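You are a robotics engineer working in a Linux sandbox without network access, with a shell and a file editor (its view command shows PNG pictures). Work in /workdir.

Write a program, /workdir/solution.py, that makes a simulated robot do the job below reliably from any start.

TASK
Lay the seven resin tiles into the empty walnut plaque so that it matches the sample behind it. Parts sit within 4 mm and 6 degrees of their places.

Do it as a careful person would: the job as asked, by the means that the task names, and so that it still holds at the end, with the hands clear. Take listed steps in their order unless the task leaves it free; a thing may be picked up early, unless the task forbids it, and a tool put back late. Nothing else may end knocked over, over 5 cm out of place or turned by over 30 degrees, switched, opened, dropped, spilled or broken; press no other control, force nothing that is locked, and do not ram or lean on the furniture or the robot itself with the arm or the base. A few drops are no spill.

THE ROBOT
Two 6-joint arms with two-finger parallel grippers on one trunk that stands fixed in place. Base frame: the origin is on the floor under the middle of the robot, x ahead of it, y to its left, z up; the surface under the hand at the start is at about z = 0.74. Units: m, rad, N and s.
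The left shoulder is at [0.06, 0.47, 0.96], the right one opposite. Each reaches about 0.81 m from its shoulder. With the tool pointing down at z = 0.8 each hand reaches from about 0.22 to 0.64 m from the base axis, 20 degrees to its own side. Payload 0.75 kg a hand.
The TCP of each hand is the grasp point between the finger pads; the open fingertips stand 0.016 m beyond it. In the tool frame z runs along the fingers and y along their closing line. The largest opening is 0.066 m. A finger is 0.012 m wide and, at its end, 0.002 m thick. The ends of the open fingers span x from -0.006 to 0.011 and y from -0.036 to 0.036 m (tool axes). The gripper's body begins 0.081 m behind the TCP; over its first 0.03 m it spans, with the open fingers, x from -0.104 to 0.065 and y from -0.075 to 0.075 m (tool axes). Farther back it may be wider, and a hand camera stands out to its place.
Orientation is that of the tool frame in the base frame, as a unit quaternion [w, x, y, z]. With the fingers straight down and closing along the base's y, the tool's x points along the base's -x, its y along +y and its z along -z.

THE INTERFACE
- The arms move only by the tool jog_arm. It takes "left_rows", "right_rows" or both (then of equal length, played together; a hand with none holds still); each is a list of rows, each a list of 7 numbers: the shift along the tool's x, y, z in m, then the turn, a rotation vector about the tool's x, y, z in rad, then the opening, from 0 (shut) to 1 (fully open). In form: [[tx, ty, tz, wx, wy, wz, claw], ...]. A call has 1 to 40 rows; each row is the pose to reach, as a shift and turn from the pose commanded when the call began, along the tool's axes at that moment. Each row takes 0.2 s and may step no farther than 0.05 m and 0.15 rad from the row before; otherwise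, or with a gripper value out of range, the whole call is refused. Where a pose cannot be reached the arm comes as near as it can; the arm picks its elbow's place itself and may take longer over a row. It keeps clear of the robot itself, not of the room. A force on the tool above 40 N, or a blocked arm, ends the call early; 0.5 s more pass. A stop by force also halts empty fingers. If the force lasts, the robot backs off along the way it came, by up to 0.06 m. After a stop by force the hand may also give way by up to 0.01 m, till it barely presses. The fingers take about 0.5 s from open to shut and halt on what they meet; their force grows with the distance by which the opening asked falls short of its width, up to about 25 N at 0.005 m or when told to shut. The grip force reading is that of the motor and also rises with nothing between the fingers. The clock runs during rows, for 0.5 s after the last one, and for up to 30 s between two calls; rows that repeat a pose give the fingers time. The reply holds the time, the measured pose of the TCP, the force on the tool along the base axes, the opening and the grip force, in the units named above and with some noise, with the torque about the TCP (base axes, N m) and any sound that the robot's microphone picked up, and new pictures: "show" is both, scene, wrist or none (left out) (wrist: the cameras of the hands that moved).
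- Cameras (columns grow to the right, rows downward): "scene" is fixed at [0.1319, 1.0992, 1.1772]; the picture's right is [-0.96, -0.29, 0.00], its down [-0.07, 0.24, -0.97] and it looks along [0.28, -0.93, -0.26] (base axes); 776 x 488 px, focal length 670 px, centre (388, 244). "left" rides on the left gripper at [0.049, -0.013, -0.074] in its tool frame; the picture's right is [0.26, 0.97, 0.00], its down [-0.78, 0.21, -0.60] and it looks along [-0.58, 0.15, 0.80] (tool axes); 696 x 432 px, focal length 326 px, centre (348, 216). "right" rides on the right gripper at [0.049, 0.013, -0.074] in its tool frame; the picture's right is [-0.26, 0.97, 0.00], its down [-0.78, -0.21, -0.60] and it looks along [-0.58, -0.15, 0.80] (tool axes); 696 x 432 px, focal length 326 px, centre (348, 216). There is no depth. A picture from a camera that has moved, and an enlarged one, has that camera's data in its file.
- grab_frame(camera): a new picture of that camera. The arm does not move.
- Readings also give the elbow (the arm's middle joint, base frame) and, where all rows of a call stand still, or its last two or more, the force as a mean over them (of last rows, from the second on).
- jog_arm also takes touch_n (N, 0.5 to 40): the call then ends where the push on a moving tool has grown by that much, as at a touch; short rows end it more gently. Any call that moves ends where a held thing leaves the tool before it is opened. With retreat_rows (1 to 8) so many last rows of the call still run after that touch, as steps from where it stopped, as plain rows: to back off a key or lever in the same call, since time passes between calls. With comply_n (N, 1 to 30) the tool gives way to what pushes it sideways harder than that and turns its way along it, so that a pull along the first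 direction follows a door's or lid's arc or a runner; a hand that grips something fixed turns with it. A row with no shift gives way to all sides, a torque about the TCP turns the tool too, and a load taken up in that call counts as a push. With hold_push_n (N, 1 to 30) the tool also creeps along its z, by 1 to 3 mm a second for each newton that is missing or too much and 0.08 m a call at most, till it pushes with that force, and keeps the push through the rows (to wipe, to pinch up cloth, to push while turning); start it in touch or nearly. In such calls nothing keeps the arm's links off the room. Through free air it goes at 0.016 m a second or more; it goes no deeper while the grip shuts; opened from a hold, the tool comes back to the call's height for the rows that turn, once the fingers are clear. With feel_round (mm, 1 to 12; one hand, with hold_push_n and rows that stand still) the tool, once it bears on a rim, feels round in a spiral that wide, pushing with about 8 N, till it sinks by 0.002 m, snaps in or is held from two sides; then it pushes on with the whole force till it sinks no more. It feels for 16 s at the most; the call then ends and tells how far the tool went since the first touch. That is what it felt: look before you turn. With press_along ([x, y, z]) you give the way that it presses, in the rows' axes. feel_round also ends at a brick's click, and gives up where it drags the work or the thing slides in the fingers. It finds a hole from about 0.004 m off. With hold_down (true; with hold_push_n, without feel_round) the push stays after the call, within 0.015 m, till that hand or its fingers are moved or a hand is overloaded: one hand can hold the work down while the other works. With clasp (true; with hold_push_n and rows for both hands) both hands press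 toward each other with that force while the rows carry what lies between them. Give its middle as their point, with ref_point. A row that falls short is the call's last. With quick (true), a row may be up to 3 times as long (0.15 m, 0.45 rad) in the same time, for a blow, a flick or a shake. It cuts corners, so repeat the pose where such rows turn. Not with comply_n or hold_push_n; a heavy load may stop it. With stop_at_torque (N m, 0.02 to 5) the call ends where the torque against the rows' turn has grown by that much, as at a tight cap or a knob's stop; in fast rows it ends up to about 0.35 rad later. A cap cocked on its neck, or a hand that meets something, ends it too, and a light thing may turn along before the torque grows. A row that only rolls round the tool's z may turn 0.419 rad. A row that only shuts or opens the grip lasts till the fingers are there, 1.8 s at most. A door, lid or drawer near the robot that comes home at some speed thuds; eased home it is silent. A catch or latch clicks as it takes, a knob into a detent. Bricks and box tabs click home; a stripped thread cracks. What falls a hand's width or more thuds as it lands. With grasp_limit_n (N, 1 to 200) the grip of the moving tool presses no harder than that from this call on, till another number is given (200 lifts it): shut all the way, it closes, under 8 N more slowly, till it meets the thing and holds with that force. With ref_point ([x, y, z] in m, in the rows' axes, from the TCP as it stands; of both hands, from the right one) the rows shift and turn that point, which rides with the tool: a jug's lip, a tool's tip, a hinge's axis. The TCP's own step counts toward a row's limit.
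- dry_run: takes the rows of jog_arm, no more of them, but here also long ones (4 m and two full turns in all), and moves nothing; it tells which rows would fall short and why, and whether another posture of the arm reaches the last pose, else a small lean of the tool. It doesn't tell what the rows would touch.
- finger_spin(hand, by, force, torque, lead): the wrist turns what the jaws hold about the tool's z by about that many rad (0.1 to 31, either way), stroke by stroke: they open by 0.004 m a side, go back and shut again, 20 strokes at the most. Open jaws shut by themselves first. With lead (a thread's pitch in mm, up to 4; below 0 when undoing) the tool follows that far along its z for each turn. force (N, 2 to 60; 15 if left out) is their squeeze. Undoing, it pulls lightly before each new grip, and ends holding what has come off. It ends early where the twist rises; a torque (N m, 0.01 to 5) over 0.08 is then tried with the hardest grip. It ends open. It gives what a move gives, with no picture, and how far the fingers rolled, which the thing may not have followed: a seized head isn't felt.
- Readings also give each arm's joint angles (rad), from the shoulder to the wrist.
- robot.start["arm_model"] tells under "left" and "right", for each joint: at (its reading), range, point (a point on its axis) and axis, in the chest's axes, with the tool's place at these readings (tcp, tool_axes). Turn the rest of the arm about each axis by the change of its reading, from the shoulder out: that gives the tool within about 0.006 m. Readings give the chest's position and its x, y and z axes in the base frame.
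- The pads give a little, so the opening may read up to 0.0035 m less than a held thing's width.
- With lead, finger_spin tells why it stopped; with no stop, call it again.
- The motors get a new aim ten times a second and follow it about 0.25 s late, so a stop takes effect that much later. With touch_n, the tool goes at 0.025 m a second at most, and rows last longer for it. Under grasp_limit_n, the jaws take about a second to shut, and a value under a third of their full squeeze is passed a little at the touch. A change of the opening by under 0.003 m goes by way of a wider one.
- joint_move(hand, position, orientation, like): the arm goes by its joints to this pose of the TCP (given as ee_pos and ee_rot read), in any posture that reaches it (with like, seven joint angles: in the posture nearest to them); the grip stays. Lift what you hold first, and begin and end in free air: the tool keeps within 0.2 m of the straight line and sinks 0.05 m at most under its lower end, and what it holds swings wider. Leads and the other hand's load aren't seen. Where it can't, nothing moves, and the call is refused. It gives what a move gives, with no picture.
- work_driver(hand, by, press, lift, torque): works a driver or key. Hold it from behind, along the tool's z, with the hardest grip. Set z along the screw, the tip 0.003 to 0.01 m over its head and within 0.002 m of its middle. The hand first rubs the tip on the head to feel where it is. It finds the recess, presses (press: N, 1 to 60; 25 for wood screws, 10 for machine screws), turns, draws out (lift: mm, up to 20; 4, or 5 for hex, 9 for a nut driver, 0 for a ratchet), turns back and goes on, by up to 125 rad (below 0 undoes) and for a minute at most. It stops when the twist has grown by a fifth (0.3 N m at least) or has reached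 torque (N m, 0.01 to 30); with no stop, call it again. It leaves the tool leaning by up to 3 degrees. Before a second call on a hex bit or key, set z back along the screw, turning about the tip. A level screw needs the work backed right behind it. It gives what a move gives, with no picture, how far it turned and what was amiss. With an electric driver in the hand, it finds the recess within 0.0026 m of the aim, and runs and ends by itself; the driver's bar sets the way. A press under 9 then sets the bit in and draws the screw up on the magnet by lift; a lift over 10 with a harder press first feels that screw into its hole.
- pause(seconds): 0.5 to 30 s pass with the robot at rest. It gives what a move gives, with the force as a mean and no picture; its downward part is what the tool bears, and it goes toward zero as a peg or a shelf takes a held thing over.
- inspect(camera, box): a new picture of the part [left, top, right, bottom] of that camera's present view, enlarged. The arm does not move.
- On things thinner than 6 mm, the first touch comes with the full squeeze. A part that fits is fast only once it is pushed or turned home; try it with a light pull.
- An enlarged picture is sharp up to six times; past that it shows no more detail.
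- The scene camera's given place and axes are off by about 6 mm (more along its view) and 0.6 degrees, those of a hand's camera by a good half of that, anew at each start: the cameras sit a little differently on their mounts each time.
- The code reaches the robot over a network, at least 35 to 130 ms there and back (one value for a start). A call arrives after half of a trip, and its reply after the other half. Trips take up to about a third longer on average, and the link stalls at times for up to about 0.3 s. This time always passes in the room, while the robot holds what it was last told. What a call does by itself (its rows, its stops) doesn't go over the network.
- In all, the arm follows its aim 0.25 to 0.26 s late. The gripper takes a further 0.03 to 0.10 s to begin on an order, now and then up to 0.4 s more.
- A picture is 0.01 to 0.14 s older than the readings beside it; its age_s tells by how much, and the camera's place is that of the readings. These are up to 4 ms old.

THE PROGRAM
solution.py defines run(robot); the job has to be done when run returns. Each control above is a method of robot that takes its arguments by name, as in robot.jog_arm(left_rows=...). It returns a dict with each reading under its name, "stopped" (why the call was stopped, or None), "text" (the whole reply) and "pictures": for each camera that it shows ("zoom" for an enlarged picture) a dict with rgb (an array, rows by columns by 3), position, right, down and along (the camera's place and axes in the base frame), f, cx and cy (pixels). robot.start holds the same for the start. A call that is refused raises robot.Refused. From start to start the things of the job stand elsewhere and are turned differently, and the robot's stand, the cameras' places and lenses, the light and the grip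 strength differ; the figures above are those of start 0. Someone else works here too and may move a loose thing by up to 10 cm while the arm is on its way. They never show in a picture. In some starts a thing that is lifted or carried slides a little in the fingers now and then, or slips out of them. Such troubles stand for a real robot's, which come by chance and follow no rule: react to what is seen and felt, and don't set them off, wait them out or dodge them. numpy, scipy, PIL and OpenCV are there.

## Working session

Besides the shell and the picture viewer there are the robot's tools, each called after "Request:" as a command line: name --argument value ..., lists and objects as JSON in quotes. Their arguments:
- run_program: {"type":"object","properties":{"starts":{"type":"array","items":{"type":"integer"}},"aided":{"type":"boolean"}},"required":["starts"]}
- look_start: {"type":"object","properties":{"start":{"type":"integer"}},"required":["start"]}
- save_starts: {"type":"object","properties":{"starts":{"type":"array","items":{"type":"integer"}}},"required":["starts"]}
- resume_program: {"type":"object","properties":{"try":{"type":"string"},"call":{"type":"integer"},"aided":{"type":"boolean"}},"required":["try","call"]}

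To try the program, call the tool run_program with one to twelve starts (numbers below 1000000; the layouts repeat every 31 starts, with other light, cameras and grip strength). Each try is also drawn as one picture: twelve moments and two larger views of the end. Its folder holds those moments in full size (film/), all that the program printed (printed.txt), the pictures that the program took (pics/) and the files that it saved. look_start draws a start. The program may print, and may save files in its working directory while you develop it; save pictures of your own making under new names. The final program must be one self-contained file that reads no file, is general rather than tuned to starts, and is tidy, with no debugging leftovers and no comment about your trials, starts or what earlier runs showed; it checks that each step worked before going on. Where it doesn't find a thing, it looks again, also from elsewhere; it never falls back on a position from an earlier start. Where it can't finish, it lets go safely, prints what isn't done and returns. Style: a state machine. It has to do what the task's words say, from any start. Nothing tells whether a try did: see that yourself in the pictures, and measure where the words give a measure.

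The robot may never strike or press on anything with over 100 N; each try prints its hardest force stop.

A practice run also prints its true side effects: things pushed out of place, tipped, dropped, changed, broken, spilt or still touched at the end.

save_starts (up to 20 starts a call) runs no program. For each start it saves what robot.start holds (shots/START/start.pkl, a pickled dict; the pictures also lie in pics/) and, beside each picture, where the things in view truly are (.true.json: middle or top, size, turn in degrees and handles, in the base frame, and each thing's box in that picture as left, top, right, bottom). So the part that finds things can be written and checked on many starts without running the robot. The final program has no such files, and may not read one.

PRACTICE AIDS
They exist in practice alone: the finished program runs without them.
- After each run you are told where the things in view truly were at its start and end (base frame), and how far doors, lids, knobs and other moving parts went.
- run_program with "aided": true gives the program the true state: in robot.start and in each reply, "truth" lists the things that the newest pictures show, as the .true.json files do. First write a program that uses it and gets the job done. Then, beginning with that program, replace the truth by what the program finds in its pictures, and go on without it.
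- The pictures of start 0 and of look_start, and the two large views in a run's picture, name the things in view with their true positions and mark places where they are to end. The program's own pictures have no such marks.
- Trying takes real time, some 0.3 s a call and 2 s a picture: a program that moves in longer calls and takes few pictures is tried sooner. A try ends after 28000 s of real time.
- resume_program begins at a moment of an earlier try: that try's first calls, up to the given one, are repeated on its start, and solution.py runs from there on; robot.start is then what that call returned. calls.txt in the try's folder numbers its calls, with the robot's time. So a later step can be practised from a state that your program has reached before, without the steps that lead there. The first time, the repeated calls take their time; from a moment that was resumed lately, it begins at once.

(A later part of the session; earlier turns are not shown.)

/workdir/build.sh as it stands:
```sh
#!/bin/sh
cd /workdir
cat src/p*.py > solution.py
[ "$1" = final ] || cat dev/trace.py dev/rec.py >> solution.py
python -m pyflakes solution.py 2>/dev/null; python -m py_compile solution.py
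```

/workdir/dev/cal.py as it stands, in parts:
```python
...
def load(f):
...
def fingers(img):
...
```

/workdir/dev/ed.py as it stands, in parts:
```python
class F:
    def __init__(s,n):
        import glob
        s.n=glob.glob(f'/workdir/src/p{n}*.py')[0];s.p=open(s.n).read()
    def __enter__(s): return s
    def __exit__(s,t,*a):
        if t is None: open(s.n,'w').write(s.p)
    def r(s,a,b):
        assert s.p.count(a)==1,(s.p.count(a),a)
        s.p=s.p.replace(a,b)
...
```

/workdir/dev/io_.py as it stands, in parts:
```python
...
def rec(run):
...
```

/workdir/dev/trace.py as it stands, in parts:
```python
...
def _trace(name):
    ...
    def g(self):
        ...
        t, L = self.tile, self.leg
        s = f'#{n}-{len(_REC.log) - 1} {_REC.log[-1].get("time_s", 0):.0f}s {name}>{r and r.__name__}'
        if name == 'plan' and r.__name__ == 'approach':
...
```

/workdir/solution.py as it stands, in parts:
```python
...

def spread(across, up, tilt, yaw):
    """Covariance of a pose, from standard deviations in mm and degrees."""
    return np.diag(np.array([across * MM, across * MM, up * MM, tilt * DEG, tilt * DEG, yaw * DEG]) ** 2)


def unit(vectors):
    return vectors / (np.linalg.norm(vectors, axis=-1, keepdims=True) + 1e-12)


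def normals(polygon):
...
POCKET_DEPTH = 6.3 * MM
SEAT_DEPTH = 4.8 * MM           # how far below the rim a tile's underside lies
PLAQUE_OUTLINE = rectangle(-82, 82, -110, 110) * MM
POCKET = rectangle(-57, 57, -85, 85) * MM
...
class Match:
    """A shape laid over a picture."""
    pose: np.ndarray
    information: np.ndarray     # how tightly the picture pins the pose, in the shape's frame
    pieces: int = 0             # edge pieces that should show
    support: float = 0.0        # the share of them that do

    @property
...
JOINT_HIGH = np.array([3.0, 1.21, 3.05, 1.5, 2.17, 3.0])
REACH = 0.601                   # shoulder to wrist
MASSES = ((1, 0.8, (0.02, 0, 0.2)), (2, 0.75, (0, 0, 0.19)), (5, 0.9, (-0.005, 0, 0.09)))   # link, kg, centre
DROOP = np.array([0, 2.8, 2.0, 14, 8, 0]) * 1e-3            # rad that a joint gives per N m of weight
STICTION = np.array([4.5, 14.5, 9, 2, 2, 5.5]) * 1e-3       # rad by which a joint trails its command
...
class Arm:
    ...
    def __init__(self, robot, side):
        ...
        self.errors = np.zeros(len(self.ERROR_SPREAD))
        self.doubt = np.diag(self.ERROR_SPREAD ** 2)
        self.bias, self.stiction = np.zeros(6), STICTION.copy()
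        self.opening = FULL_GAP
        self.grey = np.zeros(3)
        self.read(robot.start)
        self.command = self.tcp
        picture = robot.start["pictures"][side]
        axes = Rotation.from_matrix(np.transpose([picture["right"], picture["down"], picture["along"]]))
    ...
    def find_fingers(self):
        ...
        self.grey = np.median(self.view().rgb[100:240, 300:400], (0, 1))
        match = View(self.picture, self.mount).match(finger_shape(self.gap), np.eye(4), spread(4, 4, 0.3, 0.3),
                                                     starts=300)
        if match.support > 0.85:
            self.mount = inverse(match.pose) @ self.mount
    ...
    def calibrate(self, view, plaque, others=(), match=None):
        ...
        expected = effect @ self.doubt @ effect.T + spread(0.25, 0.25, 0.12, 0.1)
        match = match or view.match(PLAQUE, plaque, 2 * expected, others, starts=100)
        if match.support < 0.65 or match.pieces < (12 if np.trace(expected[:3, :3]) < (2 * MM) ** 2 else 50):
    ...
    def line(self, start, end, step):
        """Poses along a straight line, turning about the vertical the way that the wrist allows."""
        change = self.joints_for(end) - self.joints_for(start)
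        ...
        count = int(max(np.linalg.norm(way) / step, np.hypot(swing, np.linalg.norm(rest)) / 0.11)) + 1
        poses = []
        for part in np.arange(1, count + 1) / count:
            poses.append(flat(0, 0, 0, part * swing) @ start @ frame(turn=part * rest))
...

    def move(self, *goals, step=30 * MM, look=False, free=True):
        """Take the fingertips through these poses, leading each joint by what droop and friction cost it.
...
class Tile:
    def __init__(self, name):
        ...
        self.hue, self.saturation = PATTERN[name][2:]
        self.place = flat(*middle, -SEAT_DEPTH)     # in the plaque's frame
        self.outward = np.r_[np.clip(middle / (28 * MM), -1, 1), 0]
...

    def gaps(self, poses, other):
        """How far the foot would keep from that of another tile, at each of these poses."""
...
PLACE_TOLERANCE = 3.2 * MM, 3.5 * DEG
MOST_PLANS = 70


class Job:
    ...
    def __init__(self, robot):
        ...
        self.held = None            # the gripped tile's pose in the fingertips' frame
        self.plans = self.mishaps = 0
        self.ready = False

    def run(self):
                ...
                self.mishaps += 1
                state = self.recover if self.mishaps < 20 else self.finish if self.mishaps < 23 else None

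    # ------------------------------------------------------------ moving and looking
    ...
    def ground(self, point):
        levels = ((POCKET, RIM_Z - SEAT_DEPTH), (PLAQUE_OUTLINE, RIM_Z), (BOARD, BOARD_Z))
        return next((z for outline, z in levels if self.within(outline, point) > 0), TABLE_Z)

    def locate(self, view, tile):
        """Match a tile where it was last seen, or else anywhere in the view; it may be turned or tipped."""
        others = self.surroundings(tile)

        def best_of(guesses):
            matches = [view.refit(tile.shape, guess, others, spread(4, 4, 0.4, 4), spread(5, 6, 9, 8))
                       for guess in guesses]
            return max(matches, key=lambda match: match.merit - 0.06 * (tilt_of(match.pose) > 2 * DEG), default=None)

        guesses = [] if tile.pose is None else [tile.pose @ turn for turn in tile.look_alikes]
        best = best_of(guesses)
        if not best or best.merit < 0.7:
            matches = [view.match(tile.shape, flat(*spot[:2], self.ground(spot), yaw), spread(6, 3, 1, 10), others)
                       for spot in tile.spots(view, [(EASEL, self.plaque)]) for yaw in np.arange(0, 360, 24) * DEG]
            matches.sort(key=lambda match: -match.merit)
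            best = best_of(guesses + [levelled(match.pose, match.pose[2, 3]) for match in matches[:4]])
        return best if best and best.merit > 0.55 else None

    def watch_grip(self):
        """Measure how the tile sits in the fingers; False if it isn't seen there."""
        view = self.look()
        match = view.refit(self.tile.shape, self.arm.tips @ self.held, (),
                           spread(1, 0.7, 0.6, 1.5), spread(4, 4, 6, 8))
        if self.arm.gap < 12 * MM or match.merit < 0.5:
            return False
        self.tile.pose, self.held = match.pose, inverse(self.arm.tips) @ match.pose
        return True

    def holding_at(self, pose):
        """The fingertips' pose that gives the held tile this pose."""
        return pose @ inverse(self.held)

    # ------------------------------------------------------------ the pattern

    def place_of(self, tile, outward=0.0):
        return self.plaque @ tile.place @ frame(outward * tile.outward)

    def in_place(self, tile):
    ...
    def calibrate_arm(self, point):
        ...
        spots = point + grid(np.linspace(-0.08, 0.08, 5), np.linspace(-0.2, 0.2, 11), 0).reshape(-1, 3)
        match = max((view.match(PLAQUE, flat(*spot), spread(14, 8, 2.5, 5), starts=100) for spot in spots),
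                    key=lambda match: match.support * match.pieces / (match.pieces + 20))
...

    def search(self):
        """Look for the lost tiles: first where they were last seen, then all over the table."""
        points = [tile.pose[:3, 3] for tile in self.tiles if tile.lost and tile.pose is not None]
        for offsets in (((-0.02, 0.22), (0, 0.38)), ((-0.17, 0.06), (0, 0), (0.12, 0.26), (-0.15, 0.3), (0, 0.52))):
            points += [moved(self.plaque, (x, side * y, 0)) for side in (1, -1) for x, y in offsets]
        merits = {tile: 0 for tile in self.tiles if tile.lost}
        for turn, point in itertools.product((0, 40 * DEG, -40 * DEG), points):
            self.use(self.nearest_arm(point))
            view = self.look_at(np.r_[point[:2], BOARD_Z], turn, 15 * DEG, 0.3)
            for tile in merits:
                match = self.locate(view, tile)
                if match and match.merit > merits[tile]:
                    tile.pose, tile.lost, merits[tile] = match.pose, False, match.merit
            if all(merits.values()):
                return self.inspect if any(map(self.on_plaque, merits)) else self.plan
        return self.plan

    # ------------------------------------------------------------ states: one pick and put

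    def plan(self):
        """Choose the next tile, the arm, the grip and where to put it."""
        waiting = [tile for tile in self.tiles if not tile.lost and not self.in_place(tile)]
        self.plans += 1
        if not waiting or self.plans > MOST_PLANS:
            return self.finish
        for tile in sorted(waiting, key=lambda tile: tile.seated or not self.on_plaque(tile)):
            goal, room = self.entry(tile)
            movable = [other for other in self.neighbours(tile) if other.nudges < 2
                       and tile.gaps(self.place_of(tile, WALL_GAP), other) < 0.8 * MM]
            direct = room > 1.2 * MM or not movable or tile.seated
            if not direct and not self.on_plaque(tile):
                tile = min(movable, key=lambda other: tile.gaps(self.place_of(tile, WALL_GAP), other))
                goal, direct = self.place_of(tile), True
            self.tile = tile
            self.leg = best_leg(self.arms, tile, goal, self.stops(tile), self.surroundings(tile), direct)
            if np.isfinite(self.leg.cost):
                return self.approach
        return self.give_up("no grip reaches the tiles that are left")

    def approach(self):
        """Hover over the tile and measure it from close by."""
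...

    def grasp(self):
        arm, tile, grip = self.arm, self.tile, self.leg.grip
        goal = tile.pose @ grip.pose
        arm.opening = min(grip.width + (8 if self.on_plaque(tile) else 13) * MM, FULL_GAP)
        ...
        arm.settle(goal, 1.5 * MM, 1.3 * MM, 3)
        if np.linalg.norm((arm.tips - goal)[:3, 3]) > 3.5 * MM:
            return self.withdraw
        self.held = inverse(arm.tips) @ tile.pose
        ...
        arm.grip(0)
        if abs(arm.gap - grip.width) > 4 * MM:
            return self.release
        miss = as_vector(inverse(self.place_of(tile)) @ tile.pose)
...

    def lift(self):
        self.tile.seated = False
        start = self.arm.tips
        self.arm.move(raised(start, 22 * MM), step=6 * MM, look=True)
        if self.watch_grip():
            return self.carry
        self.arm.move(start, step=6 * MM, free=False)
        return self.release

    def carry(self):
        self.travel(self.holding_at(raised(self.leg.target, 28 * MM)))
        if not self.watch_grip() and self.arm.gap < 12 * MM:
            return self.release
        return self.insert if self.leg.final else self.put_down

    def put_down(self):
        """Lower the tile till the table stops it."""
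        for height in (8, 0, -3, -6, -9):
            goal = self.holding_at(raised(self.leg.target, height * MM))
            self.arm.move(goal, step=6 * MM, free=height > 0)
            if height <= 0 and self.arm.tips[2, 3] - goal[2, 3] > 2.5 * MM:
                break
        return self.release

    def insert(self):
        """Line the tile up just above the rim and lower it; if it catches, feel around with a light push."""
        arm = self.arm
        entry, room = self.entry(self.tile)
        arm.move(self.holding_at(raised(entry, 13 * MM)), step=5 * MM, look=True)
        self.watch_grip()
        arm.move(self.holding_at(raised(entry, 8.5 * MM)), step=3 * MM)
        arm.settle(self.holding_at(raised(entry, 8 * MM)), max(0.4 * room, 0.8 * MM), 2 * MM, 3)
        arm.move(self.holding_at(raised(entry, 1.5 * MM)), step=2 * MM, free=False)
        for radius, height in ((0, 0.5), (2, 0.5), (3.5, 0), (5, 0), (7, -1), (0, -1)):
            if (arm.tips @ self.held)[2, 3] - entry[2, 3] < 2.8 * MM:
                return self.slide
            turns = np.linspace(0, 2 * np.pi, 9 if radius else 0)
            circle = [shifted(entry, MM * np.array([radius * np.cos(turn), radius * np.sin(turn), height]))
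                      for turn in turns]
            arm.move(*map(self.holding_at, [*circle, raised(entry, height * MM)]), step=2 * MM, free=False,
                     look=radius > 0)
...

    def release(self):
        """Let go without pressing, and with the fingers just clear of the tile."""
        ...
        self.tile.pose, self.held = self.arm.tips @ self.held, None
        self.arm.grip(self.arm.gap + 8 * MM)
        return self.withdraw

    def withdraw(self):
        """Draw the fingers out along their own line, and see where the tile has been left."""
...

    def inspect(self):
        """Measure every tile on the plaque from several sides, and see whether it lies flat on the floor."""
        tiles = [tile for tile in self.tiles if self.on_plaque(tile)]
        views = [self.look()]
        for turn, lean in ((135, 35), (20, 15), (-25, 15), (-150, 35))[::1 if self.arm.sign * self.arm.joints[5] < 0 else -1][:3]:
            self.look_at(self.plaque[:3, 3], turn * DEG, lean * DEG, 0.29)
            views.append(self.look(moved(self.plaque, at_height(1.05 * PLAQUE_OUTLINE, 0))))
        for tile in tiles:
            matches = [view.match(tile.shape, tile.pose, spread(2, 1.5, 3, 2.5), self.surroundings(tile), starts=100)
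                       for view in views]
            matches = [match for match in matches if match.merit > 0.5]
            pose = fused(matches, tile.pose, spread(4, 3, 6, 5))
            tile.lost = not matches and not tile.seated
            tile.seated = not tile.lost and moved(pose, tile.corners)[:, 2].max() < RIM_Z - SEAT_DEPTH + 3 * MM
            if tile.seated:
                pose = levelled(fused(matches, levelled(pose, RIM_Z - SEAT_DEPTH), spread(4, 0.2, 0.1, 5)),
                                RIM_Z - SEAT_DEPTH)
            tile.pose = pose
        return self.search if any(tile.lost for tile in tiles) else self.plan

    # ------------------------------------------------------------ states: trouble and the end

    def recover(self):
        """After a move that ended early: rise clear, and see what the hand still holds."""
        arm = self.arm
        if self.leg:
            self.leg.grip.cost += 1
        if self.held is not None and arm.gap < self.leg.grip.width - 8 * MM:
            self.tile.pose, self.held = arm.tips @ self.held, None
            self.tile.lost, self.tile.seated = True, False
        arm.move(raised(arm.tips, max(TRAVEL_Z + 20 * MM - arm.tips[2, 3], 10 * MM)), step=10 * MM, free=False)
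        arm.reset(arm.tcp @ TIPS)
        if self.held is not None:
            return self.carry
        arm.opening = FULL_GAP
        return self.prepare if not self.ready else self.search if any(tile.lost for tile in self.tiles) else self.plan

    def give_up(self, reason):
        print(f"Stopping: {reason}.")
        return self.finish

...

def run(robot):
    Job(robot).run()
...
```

```bash
cd /workdir/dev; cp -r ../src /workdir/dev/src_014; python - <<'E'
from ed import F
with F(1) as f:
    f.r('(-0.6, 0, 1), None, 0)','(-0.25, 0, 0.9), None, 0)')
    f.r('import heapq\n','')
with F(2) as f:
    f.cut('    def match(self, shape',None,'''    def evidence(self, shape, pose, covariance, others, widest):
        """For each edge piece that should show: how it moves, the steps near it, and what it could score."""
        seen, side = self.visible_edges(shape, pose, others)
        if len(seen) < 6:
            return None
        motion = self.edge_motion(shape.edges[seen], pose)
        doubt = np.sqrt(((motion @ covariance) * motion).sum(1))
        radius = int(np.clip(3 * doubt.mean() + 2, 4, widest))
        places, strength = self.edge_candidates(shape.edges[seen], side, shape.tint, pose, radius)
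        return motion, doubt, places, strength, np.where((side == 0) & any(shape.tint), 0.6, 1)


def fit(views, shape, guess, covariance, others=(), starts=48):
    """Find the pose near `guess` at which the shape's edges lie on edges of the pictures."""
    pose, stiffness = guess, inverse(covariance)
    scatter = np.random.default_rng(0).normal(size=(starts, 6)) @ np.linalg.cholesky(covariance).T
    scatter[0] = 0
    for widest in (40, 8, 4):
        evidence = list(filter(None, (view.evidence(shape, pose, covariance, others, widest) for view in views)))
        if not evidence:
            return Match(guess, np.zeros((6, 6)))
        motion, doubt, places, strength, full = map(np.concatenate, zip(*evidence))
        places, strength = places[:, strength.max(0) >= 0], strength[:, strength.max(0) >= 0].clip(0)
        radius = np.clip(3 * doubt.mean() + 2, 4, widest)
        noise = 0.6 + 0.15 * MM * np.linalg.norm(motion[:, :3], axis=1)
        so_far = as_vector(inverse(guess) @ pose)
        trials = scatter * min(1.2, radius / (2.5 * doubt.mean()))
        for blur in np.geomspace(max(radius / 4, 1.2), 1, 7):
            miss = (places - (trials @ motion.T)[:, :, None]) / (blur * noise[:, None])
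            vote = strength * np.exp(-0.5 * miss ** 2)
            vote /= (vote.sum(2, keepdims=True) + 0.2) * blur * noise[:, None] ** 2
            information = (motion.T * vote.sum(2)[:, None]) @ motion
            drive = (vote * places).sum(2) @ motion - stiffness @ so_far
            trials = np.linalg.solve(information + stiffness, drive[:, :, None])[:, :, 0]
        miss = (places - (trials @ motion.T)[:, :, None]) / noise[:, None]
        score = (strength * np.exp(-0.5 * miss ** 2)).max(2).sum(1)
        best = np.argmax(score - 0.3 * (((trials + so_far) @ stiffness) * (trials + so_far)).sum(1))
        pose = pose @ nudge(trials[best])
    return Match(pose, information[best], len(full), score[best] / full.sum())


def refit(views, shape, guess, narrow, wide, others=()):
    """Fit with little doubt and with much, and believe the second only if it is clearly better."""
    near, far = fit(views, shape, guess, narrow, others), fit(views, shape, guess, wide, others, starts=200)
    return far if far.merit > near.merit + 0.06 / np.sqrt(len(views)) else near
''')
    f.r('''        best = np.argsort(-strength, axis=1)[:, :3 + radius // 6]
        return np.take_along_axis(places, best, 1), np.take_along_axis(strength, best, 1)
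''','''        best = np.argsort(-strength, axis=1)[:, :9]
        strength = np.take_along_axis(strength, best, 1)
        strength[:, 3 + radius // 6:] = -1
        return np.take_along_axis(places, best, 1), strength
''')
E
cat > w5.py <<'E'
from lib import *
import sys,pickle
R=[]
for run in sys.argv[2:]:
    L=rec(run)
    J=[(d['i'],j) for d in L for j in d.get('job',[])]
    for (i0,j),(i1,j1) in zip(J,J[1:]):
        if j['state']!='inspect': continue
        P=j['plaque'];ds=[L[i0]]+[d for d in L[i0+1:i1+1] if 'zoom' in d['pictures']]
        on=[k for k,p in j1['tiles'].items() if not p[1] and np.linalg.norm((inverse(P)@p[0])[:2,3])<.08]
        items={k:(TILES[k].shape,j['tiles'][k][0]) for k in on}
        V=[getview(d) for d in ds]
        for v in V:
            m=fit([v],PLAQUE,P,spread(1,.5,.25,.3),list(items.values()),starts=100)
            v.pose=P@inverse(m.pose)@v.pose
        for sel in ((0,1,2,3),(0,2,3),(0,1,2)):
            vs=[V[i] for i in sel]
            for k in on:
                t=TILES[k];g=j['tiles'][k][0];oth=[(PLAQUE,P)]+[x for q,x in items.items() if q!=k]
                a=fit(vs,t.shape,levelled(g,RIM_Z-SEAT_DEPTH),spread(2,.2,.1,2.5),oth)
                b=fit(vs,t.shape,g,spread(2,2,4,2.5),oth,starts=200)
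                tr,tilt=true_rel(L,i1,k);c=np.array(truth_at(L,i1,'empty')['centre'])-truth_at(L,len(L)-1,'empty')['centre'];tr=shifted(tr,-c)
                R.append(dict(run=run,i=i1,k=k,sel=sel,e=V6(inverse(tr)@inverse(P)@a.pose)[[0,1,5]],z=(moved(b.pose,t.corners)[:,2].max()-RIM_Z+SEAT_DEPTH)*1e3,ma=a.merit,mb=b.merit,tilt=tilt))
pickle.dump(R,open(sys.argv[1],'wb'))
E
(python w5.py /tmp/w5a.pkl 014_start16 014_start1 &  python w5.py /tmp/w5b.pkl 014_start8 014_start13; wait)
cat > w6.py <<'E'
from lib import *
import pickle
R=pickle.load(open('/tmp/w5a.pkl','rb'))+pickle.load(open('/tmp/w5b.pkl','rb'))
for sel in sorted({r['sel'] for r in R}):
    S=[r for r in R if r['sel']==sel and r['tilt']<=1];E=np.array([r['e'] for r in S])
    print(sel,len(E),'mean',E.mean(0),'sd',E.std(0),'max',abs(E).max(0),'z',np.percentile([r['z'] for r in S],[0,50,90,99,100]),'merit',np.percentile([r['ma'] for r in S],[0,5,50]),'gain',np.percentile([r['mb']-r['ma'] for r in S],[50,95,100]))
    print('   up',np.array([(r['z'],r['ma'],r['mb']) for r in R if r['sel']==sel and r['tilt']>1]).round(2).tolist())
E
python w6.py
```

```text
(0, 1, 2) 148 mean [ 0.21 -0.04  0.08] sd [0.66 0.5  0.24] max [3.11 1.78 1.07] z [-0.4   0.77  1.59  2.59  3.16] merit [0.48 0.55 0.69] gain [0.02 0.07 0.1 ]
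   up [[7.03, 0.48, 0.77], [6.72, 0.5, 0.71], [9.61, 0.46, 0.75]]
(0, 1, 2, 3) 148 mean [ 0.23 -0.02  0.09] sd [0.49 0.45 0.21] max [1.4  1.26 0.64] z [-0.32  0.64  1.09  1.58  1.71] merit [0.55 0.57 0.69] gain [0.02 0.05 0.06]
   up [[6.81, 0.47, 0.78], [6.63, 0.5, 0.72], [9.19, 0.46, 0.77]]
(0, 2, 3) 148 mean [0.25 0.01 0.1 ] sd [0.47 0.45 0.2 ] max [1.58 1.28 0.65] z [-0.18  0.66  1.    1.9   2.05] merit [0.57 0.64 0.73] gain [0.02 0.06 0.13]
   up [[7.0, 0.48, 0.77], [6.99, 0.46, 0.72], [8.83, 0.5, 0.79]]
```

```bash
cd /workdir/dev; cat > w7.py <<'E'
from lib import *
import sys,pickle
for run in sys.argv[1:]:
    L=rec(run)
    J=[(d['i'],j) for d in L for j in d.get('job',[])]
    I=[(a,b) for a,b in zip(J,J[1:]) if a[1]['state']=='inspect']
    for (i0,j),(i1,j1) in I[-3:]:
        P=j['plaque'];ds=[L[i0]]+[d for d in L[i0+1:i1+1] if 'zoom' in d['pictures']][1:]
        on=[k for k,p in j1['tiles'].items() if not p[1] and np.linalg.norm((inverse(P)@p[0])[:2,3])<.08]
        items={k:(TILES[k].shape,j1['tiles'][k][0]) for k in on}
        vs=[getview(d) for d in ds]
        for v in vs: v.pose=P@inverse(fit([v],PLAQUE,P,spread(1,.5,.25,.3),list(items.values()),starts=100).pose)@v.pose
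        s=f'{run[4:]} {i1}'
        for k,t in TILES.items():
            oth=[(PLAQUE,P)]+[x for q,x in items.items() if q!=k]
            a=fit(vs,t.shape,P@t.place,spread(2,.2,.1,2.5),oth)
            pts=moved(a.pose,t.shape.edges.mean(1)*(.7,.7,0)+(0,0,.012))
            lk=[t.likeness(v,pts).mean() for v in vs]
            if k in on: s+=f' {k[:2]} {a.merit:.2f}/{max(lk):.2f}'
            else: s+=f' [{k[:2]} {a.merit:.2f} one {max(fit([v],t.shape,P@t.place,spread(4,4,.4,4),oth).merit for v in vs):.2f}/{max(lk):.2f}]'
        print(s)
E
(python w7.py 014_start16 014_start1 &  python w7.py 014_start8 014_start13; wait)
```

```text
start8 244 bl 0.65/1.00 or 0.73/0.93 te 0.70/1.00 gr 0.79/1.00 pi 0.80/1.00 [pu 0.27 one 0.55/0.00] [wh 0.39 one 0.39/0.06]
start8 281 bl 0.66/1.00 or 0.82/0.91 te 0.70/1.00 gr 0.72/1.00 pi 0.80/1.00 pu 0.72/1.00 [wh 0.33 one 0.57/0.41]
start8 537 bl 0.66/1.00 or 0.82/1.00 te 0.71/1.00 gr 0.78/1.00 pi 0.72/1.00 pu 0.80/1.00 wh 0.88/0.71
start13 268 bl 0.74/1.00 or 0.78/0.98 te 0.77/1.00 gr 0.74/0.98 pi 0.77/1.00 [pu 0.20 one 0.35/0.00] [wh 0.23 one 0.43/0.00]
start13 299 bl 0.69/1.00 or 0.61/0.89 te 0.70/1.00 gr 0.68/1.00 pi 0.71/0.98 pu 0.73/1.00 [wh 0.31 one 0.41/0.33]
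start13 345 bl 0.65/1.00 or 0.70/0.98 te 0.67/1.00 gr 0.66/1.00 pi 0.69/0.98 pu 0.73/1.00 wh 0.76/0.84
start16 349 bl 0.72/0.98 or 0.65/0.93 te 0.68/1.00 gr 0.76/1.00 pi 0.74/0.59 pu 0.70/1.00 [wh 0.37 one 0.61/0.26]
start16 371 bl 0.74/0.98 or 0.69/1.00 te 0.69/1.00 gr 0.77/1.00 pi 0.83/0.78 pu 0.72/1.00 [wh 0.25 one 0.52/0.07]
start16 405 bl 0.74/0.96 or 0.77/0.96 te 0.78/1.00 gr 0.78/0.98 pi 0.81/1.00 pu 0.80/1.00 wh 0.84/0.81
start1 219 bl 0.65/0.96 or 0.76/0.98 te 0.75/1.00 gr 0.82/1.00 pi 0.83/1.00 [pu 0.20 one 0.37/0.00] [wh 0.24 one 0.28/0.02]
start1 265 bl 0.68/0.98 or 0.78/0.98 te 0.76/1.00 gr 0.79/1.00 pi 0.79/1.00 pu 0.76/1.00 [wh 0.29 one 0.49/0.03]
start1 295 bl 0.69/0.96 or 0.75/1.00 te 0.77/1.00 gr 0.77/1.00 pi 0.74/1.00 pu 0.69/1.00 wh 0.85/0.71
```

```bash
cd /workdir/dev; python - <<'E'
from ed import F
with F(1) as f:
    f.r("SEAT_DEPTH = 4.8 * MM           # how far below the rim a tile's underside lies\n","SEAT_Z = RIM_Z - 4.8 * MM       # the underside of a tile that lies in the pocket\n")
    f.r('''def spread(across, up, tilt, yaw):
    """Covariance of a pose, from standard deviations in mm and degrees."""
    return np.diag(np.array([across * MM, across * MM, up * MM, tilt * DEG, tilt * DEG, yaw * DEG]) ** 2)
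''','''def spread(across, up, tilt, yaw):
    """Covariance of a pose, from standard deviations in mm and degrees; `across` and `tilt` may be pairs."""
    return np.diag(np.r_[np.ones(2) * across * MM, up * MM, np.ones(2) * tilt * DEG, yaw * DEG] ** 2)


def carried_over(pose, covariance):
    """A covariance given in the frame `pose`, in the frame that `pose` is given in."""
    return adjoint(pose) @ covariance @ adjoint(pose).T
''')
with F(3) as f:
    f.r('''REACH = 0.601                   # shoulder to wrist
''','''REACH = 0.601                   # shoulder to wrist
EASY_REACH = 0.56               # farther out, the joints' friction reads as a large force
''')
    f.r('''        match = View(self.picture, self.mount).match(finger_shape(self.gap), np.eye(4), spread(4, 4, 0.3, 0.3),
                                                     starts=300)
''','''        match = fit([View(self.picture, self.mount)], finger_shape(self.gap), np.eye(4), spread(4, 4, 0.3, 0.3),
                    starts=300)
''')
    f.r('''        self.doubt = np.diag(self.ERROR_SPREAD ** 2)
        self.doubt[12:18, 12:18] += adjoint(plaque) @ spread(15, 0, 0, 3) @ adjoint(plaque).T
''','''        self.doubt = np.diag(self.ERROR_SPREAD ** 2)
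        self.loosen(plaque, spread(15, 0, 0, 3))

    def loosen(self, plaque, covariance):
        """Allow for the plaque having moved by about that much."""
        self.doubt[12:18, 12:18] += carried_over(plaque, covariance)
''')
    f.r("view.match(PLAQUE, plaque, 2 * expected, others, starts=100)","fit([view], PLAQUE, plaque, 2 * expected, others, starts=100)")
    f.r('''        """Poses along a straight line, turning about the vertical the way that the wrist allows."""''','''        """Poses along a line, turning about the vertical the way that the wrist allows, and never at full stretch."""''')
    f.cut('''        poses = []
        for part in np.arange(1, count + 1) / count:''','''    def move(''','''        parts = np.linspace(0, 1, count + 1)
        poses = np.array([flat(0, 0, 0, part * swing) @ start @ frame(turn=part * rest) for part in parts])
        poses[:, :3, 3] = start[:3, 3] + np.outer(parts, way)
        joints, reach = self.solve(self.nominal(poses))
        excess = np.maximum(reach - np.maximum(np.linspace(reach[0], reach[-1], count + 1), EASY_REACH), 0)
        poses[:, :2, 3] -= excess[:, None] * np.c_[np.cos(joints[:, 0]), np.sin(joints[:, 0])]
        return poses[1:]

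''')
with F(4) as f:
    f.r("flat(*middle, -SEAT_DEPTH)     # in","flat(*middle, SEAT_Z - RIM_Z)  # in")
    f.r('''    def gaps(self''','''    def distrust(self, tried, amount=1.0):
        """Make a grip that went wrong, and the others on that side, less attractive."""
        for grip in self.grips:
            grip.cost += amount / 2 * (int(grip.width == tried.width) + (grip is tried))

    def gaps(self''')
with F(5) as f:
    f.r("MOST_PLANS = 70\n","MOST_PLANS, MOST_SEARCHES, MOST_MISHAPS = 70, 25, 25\n")
    f.r("        self.plans = self.mishaps = 0\n","        self.plans = self.searches = self.mishaps = 0\n")
    f.r('''                state = self.recover if self.mishaps < 20 else self.finish if self.mishaps < 23 else None
''','''                state = self.recover if self.mishaps < MOST_MISHAPS + 4 else None
''')
    f.r("(POCKET, RIM_Z - SEAT_DEPTH)","(POCKET, SEAT_Z)")
    f.cut('    def locate(','    def holding_at(','''    def locate(self, view, tile):
        """Match a tile where it was last seen, or else anywhere in the view; it may be turned or tipped."""
        others = self.surroundings(tile)

        def credit(match):
            among_many_edges = self.within(POCKET, match.pose[:3, 3]) > 0
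            return match.merit - 0.06 * (tilt_of(match.pose) > 2 * DEG) - 0.08 * among_many_edges

        def best_of(guesses):
            return max((refit([view], tile.shape, guess, spread(4, 4, 0.4, 4), spread(5, 6, 9, 8), others)
                        for guess in guesses), key=credit, default=Match(np.eye(4)))

        best = best_of([] if tile.pose is None else [tile.pose @ turn for turn in tile.look_alikes])
        if best.merit < 0.7:
            matches = [fit([view], tile.shape, flat(*spot[:2], self.ground(spot), yaw), spread(6, 3, 1, 10), others)
                       for spot in tile.spots(view, [(EASEL, self.plaque)]) for yaw in np.arange(0, 360, 24) * DEG]
            matches.sort(key=credit, reverse=True)
            anew = best_of([levelled(match.pose, match.pose[2, 3]) for match in matches[:4]])
            best = anew if credit(anew) > credit(best) + 0.02 else best
        return best if credit(best) > 0.52 else None

    def watch_grip(self, view):
        """Measure how the tile sits in the fingers, where it can slide and pivot; False if it isn't seen there."""
        narrow, wide = (carried_over(inverse(self.held), play) for play in (
            spread((1, 0.3), 0.6, (0.5, 1), 1.5), spread((4, 0.5), 4, (1.5, 8), 6)))
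        match = refit([view], self.tile.shape, self.arm.tips @ self.held, narrow, wide)
        if match.merit > 0.45:
            self.tile.pose, self.held = match.pose, inverse(self.arm.tips) @ match.pose
        return match.merit > 0.35

    def has_grip(self):
        return self.arm.gap > self.leg.grip.width - 8 * MM

    def height_over_seat(self):
        return (self.arm.tips @ self.held)[2, 3] - SEAT_Z

''')
    f.r("view.match(PLAQUE, flat(*spot), spread(14, 8, 2.5, 5), starts=100)","fit([view], PLAQUE, flat(*spot), spread(14, 8, 2.5, 5), starts=100)")
    f.cut('    def search(','    def grasp(','''    def search(self):
        """Look for the lost tiles: first where they were last seen, then all over the table, then from other sides."""
        self.searches += 1
        if self.searches > MOST_SEARCHES:
            return self.plan
        points = [tile.pose[:3, 3] for tile in self.tiles if tile.lost and tile.pose is not None]
        for offsets in (((-0.02, 0.22), (0, 0.38)), ((-0.17, 0.06), (0, 0), (0.12, 0.26), (-0.15, 0.3), (0, 0.52))):
            points += [moved(self.plaque, (x, side * y, 0)) for side in (self.arm.sign, -self.arm.sign)
                       for x, y in offsets]
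        merits = {tile: 0 for tile in self.tiles if tile.lost}
        for turn, point in itertools.product(np.roll((0, 30, -30), self.searches - 1) * DEG, points):
            self.use(self.nearest_arm(point))
            view = self.look_at(np.r_[point[:2], BOARD_Z], turn, 15 * DEG, 0.3)
            for tile in merits:
                match = self.locate(view, tile)
                if match and match.merit > merits[tile]:
                    tile.pose, tile.lost, merits[tile] = match.pose, False, match.merit
            if all(merits.values()):
                break
        else:
            self.searches += MOST_SEARCHES // 3
        return self.inspect if any(map(self.on_plaque, merits)) else self.plan

    # ------------------------------------------------------------ states: one pick and put

    def plan(self):
        """Choose the next tile, the arm, the grip and where to put it; neighbours that crowd its place come first."""
        waiting = [tile for tile in self.tiles if not tile.lost and not self.in_place(tile)]
        self.plans += 1
        if not waiting:
            missing = any(tile.lost for tile in self.tiles)
            return self.search if missing and self.searches < MOST_SEARCHES else self.finish
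        if self.plans > MOST_PLANS:
            return self.give_up("too many attempts")
        for tile in sorted(waiting, key=lambda tile: (not self.on_plaque(tile), tile.seated)):
            goal, room = self.entry(tile)
            gaps = {other: tile.gaps(self.place_of(tile, WALL_GAP), other) for other in self.neighbours(tile)}
            crowding = [other for other in gaps if gaps[other] < 0.8 * MM and other.nudges < 2]
            direct = room > 1.2 * MM or not crowding or tile.seated
            if not direct and not self.on_plaque(tile):
                tile = min(crowding, key=gaps.get)
                goal, direct = self.place_of(tile), True
            self.tile = tile
            self.leg = best_leg(self.arms, tile, goal, self.stops(tile), self.surroundings(tile), direct)
            if np.isfinite(self.leg.cost):
                return self.approach
            if tile not in waiting:
                tile.nudges += 1
                return self.plan
        return self.give_up("no grip reaches the tiles that are left")

    def approach(self):
        """Hover over the tile and measure it from close by."""
        tile = self.tile
        self.use(self.leg.arm)
        self.travel(backed_off(tile.pose @ self.leg.grip.pose, 45 * MM))
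        view = self.look()
        if self.on_plaque(tile):
            match = fit([view], tile.shape, tile.pose, spread(0.7, 0.3, 0.2, 0.7), self.surroundings(tile))
            tile.pose = match.pose
            return self.grasp if match.merit > 0.25 else self.failed(self.inspect)
        match = self.locate(view, tile)
        if not match:
            tile.lost = True
            return self.failed(self.search)
        change, tile.pose = as_vector(inverse(tile.pose) @ match.pose), match.pose
        if np.linalg.norm(change[:3]) > 9 * MM or np.linalg.norm(change[3:]) > 5 * DEG:
            return self.failed(self.plan, 0.2)
        return self.grasp

''')
    f.r('''    def grasp(self):
''','''    def grasp(self):
        """Lower the fingers around the block, shut them, and check the width."""
''')
    f.r('''> 3.5 * MM:
            return self.withdraw''','''> 3.5 * MM:
            return self.failed(self.withdraw)''')
    f.r('''> 4 * MM:
            return self.release''','''> 4 * MM:
            return self.failed(self.release)''')
    f.cut('    def lift(','    def release(','''    def lift(self):
        """Raise the tile a little, and put it back unless it shows in the fingers."""
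        self.tile.seated = False
        start = self.arm.tips
        self.arm.move(raised(start, 22 * MM), step=6 * MM, look=True)
        if not self.has_grip():
            return self.recover
        if self.watch_grip(self.look()):
            return self.carry
        self.arm.move(start, step=6 * MM, free=False)
        return self.failed(self.release)

    def carry(self):
        """Take the tile over its target, and see how it sits in the fingers now."""
        self.travel(self.holding_at(raised(self.leg.target, 28 * MM)))
        if not self.has_grip():
            return self.recover
        self.watch_grip(self.look())
        return self.insert if self.leg.final else self.put_down

    def put_down(self):
        """Lower the tile till the table stops it."""
        for height in (8, 0, -3, -6, -9):
            goal = self.holding_at(raised(self.leg.target, height * MM))
            self.arm.move(goal, step=6 * MM, free=height > 0)
            if height <= 0 and self.arm.tips[2, 3] - goal[2, 3] > 2.5 * MM:
                break
        return self.release

    def insert(self):
        """Line the tile up just above the rim and lower it; if it catches, feel around with a light push."""
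        arm = self.arm
        entry, room = self.entry(self.tile)
        arm.move(self.holding_at(raised(entry, 13 * MM)), step=5 * MM, look=True)
        self.watch_grip(self.look())
        arm.move(self.holding_at(raised(entry, 8.5 * MM)), step=3 * MM)
        arm.settle(self.holding_at(raised(entry, 8 * MM)), max(0.4 * room, 0.8 * MM), 2 * MM, 3)
        arm.move(self.holding_at(raised(entry, 1 * MM)), step=2 * MM, free=False)
        for radius, height in ((0, 0), (2, 0), (3.5, 0), (5, -0.5), (7, -1), (0, -1), (0, -1)):
            if self.height_over_seat() < 2.6 * MM:
                return self.slide
            miss = complex(*(entry - arm.tips @ self.held)[:2, 3]) / MM
            radii = [min(abs(miss), 3)] if radius == 0 else [*radius * np.exp(2j * np.pi * np.arange(9) / 8), 0]
            path = [shifted(entry, MM * np.array([spot.real, spot.imag, height]))
                    for spot in np.exp(1j * np.angle(miss)) * np.array(radii)]
            arm.move(*map(self.holding_at, path), step=2 * MM, free=False, look=True)
            self.watch_grip(arm.view())
        for other in self.neighbours(self.tile):
            other.nudges = 0
        return self.failed(self.release)

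    def slide(self):
        """Ease the tile along the floor against the pocket's walls, which leaves the most room for the next ones."""
        arm, tile = self.arm, self.tile
        if len(self.neighbours(tile)) == len(self.tiles) - 1:
            goal = push = self.place_of(tile)
        else:
            goal, push = self.place_of(tile, WALL_GAP), self.place_of(tile, WALL_GAP + 2.5 * MM)
        for _ in range(3):
            arm.move(self.holding_at(raised(push, -1.5 * MM)), step=2 * MM, free=False)
            miss = (goal - arm.tips @ self.held)[:3, 3] * (1, 1, 0)
            if np.linalg.norm(miss) < 1.2 * MM and self.height_over_seat() < 2 * MM:
                break
            push = shifted(push, np.clip(miss, -2 * MM, 2 * MM))
        return self.release

''')
    f.r('''        self.arm.grip(self.arm.gap + 8 * MM)
''','''        self.arm.grip(self.arm.gap + 8 * MM)
        for arm in self.arms if self.leg.final else ():
            arm.loosen(self.plaque, spread(0.5, 0, 0, 0.2))
''')
    f.cut('    def inspect(','def run(robot)','''    def inspect(self):
        """Measure every tile on the plaque from several sides, and see whether it lies flat on the floor."""
        tiles = [tile for tile in self.tiles if self.on_plaque(tile)]
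        views = [self.look()]
        for turn in sorted((20 * DEG, -25 * DEG), key=lambda turn: turn * self.arm.sign * self.arm.joints[5]):
            self.look_at(self.plaque[:3, 3], turn, 15 * DEG, 0.29)
            views.append(self.look(moved(self.plaque, at_height(1.05 * PLAQUE_OUTLINE, 0))))
        for view in views:
            seen = fit([view], PLAQUE, self.plaque, spread(1, 0.5, 0.25, 0.3), self.other_tiles(), starts=100)
            view.pose = self.plaque @ inverse(seen.pose) @ view.pose
        for tile in tiles:
            others = self.surroundings(tile)
            match = max((refit(views, tile.shape, tile.pose @ turn, spread(2, 2, 4, 2.5), spread(4, 5, 8, 6), others)
                         for turn in tile.look_alikes), key=lambda match: match.merit)
            level = fit(views, tile.shape, levelled(match.pose, SEAT_Z), spread(2, 0.2, 0.1, 2.5), others)
            sunk = moved(match.pose, tile.corners)[:, 2].max() < SEAT_Z + 3.3 * MM or level.merit > match.merit
            tile.lost = match.merit < 0.5
            tile.seated = sunk and not tile.lost
            tile.pose = level.pose if sunk else match.pose
        return self.search if any(tile.lost for tile in tiles) else self.plan

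    # ------------------------------------------------------------ states: trouble and the end

    def failed(self, state, blame=1.0):
        """Go on with that state, and rather take another grip next time."""
        self.tile.distrust(self.leg.grip, blame)
        return state

    def recover(self):
        """After a move that ended early or lost the tile: rise clear, and see what the hand still holds."""
        arm = self.arm
        if self.held is not None and not self.has_grip():
            self.tile.pose, self.held = levelled(arm.tips @ self.held, self.ground(arm.tips[:3, 3])), None
            self.tile.lost, self.tile.seated = True, False
        arm.move(raised(arm.tips, max(TRAVEL_Z + 20 * MM - arm.tips[2, 3], 10 * MM)), step=10 * MM, free=False)
        arm.reset(arm.tcp @ TIPS)
        if self.mishaps >= MOST_MISHAPS:
            return self.give_up("too many moves ended early")
        if self.held is not None:
            return self.failed(self.carry)
        arm.opening = FULL_GAP
        state = self.search if any(tile.lost for tile in self.tiles) else self.inspect
        return self.failed(state) if self.leg else state if self.ready else self.prepare

    def give_up(self, reason):
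        print(f"Stopping: {reason}.")
        return self.finish if self.held is None else self.let_go

    def let_go(self):
        """Set the held tile down at the nearest free spot."""
        pose = self.arm.tips @ self.held
        self.leg.target = min(self.stops(self.tile), key=lambda stop: np.linalg.norm(as_vector(inverse(pose) @ stop)))
        self.travel(self.holding_at(raised(self.leg.target, 28 * MM)), look=False)
        self.put_down()
        self.release()
        return self.finish

    def finish(self):
        """Take the hands clear, and report what isn't done."""
        self.travel(self.park_pose(), look=False)
        left = [tile.name for tile in self.tiles if not self.in_place(tile)]
        print(f"Not in place: {', '.join(left)}." if left else "All seven tiles are in place.")


''')
with F(2) as f:
    f.r('''    information: np.ndarray     # how tightly the picture pins the pose, in the shape's frame
    pieces: int = 0             # edge pieces that should show
    support: float = 0.0        # the share of them that do
''','''    information: np.ndarray = None      # how tightly the pictures pin the pose, in the shape's frame
    pieces: int = 0                     # edge pieces that should show
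    support: float = 0.0                # the share of them that do
''')
    f.r("Match(guess, np.zeros((6, 6)))","Match(guess)")
    f.r('"""A shape laid over a picture."""','"""A shape laid over pictures."""')
E
cd ..; sed -i 's/_REC.log\[-1\].get("time_s", 0)/max(d.get("time_s", 0) for d in _REC.log[-3:])/' dev/trace.py; ./build.sh; grep -n "SEAT_DEPTH\|\.match(\|\.refit(\|fused" solution.py; echo "SEAT_DEPTH=RIM_Z-SEAT_Z" >> dev/lib.py
```

```text
834:            except (Interrupted, self.robot.Refused) as reason:
1325:        self._robot, self.start, self.Refused, self.log = robot, robot.start, robot.Refused, []
1338:            except self.Refused as e:
1339:                self._keep(name, args, {'refused': str(e)})
```

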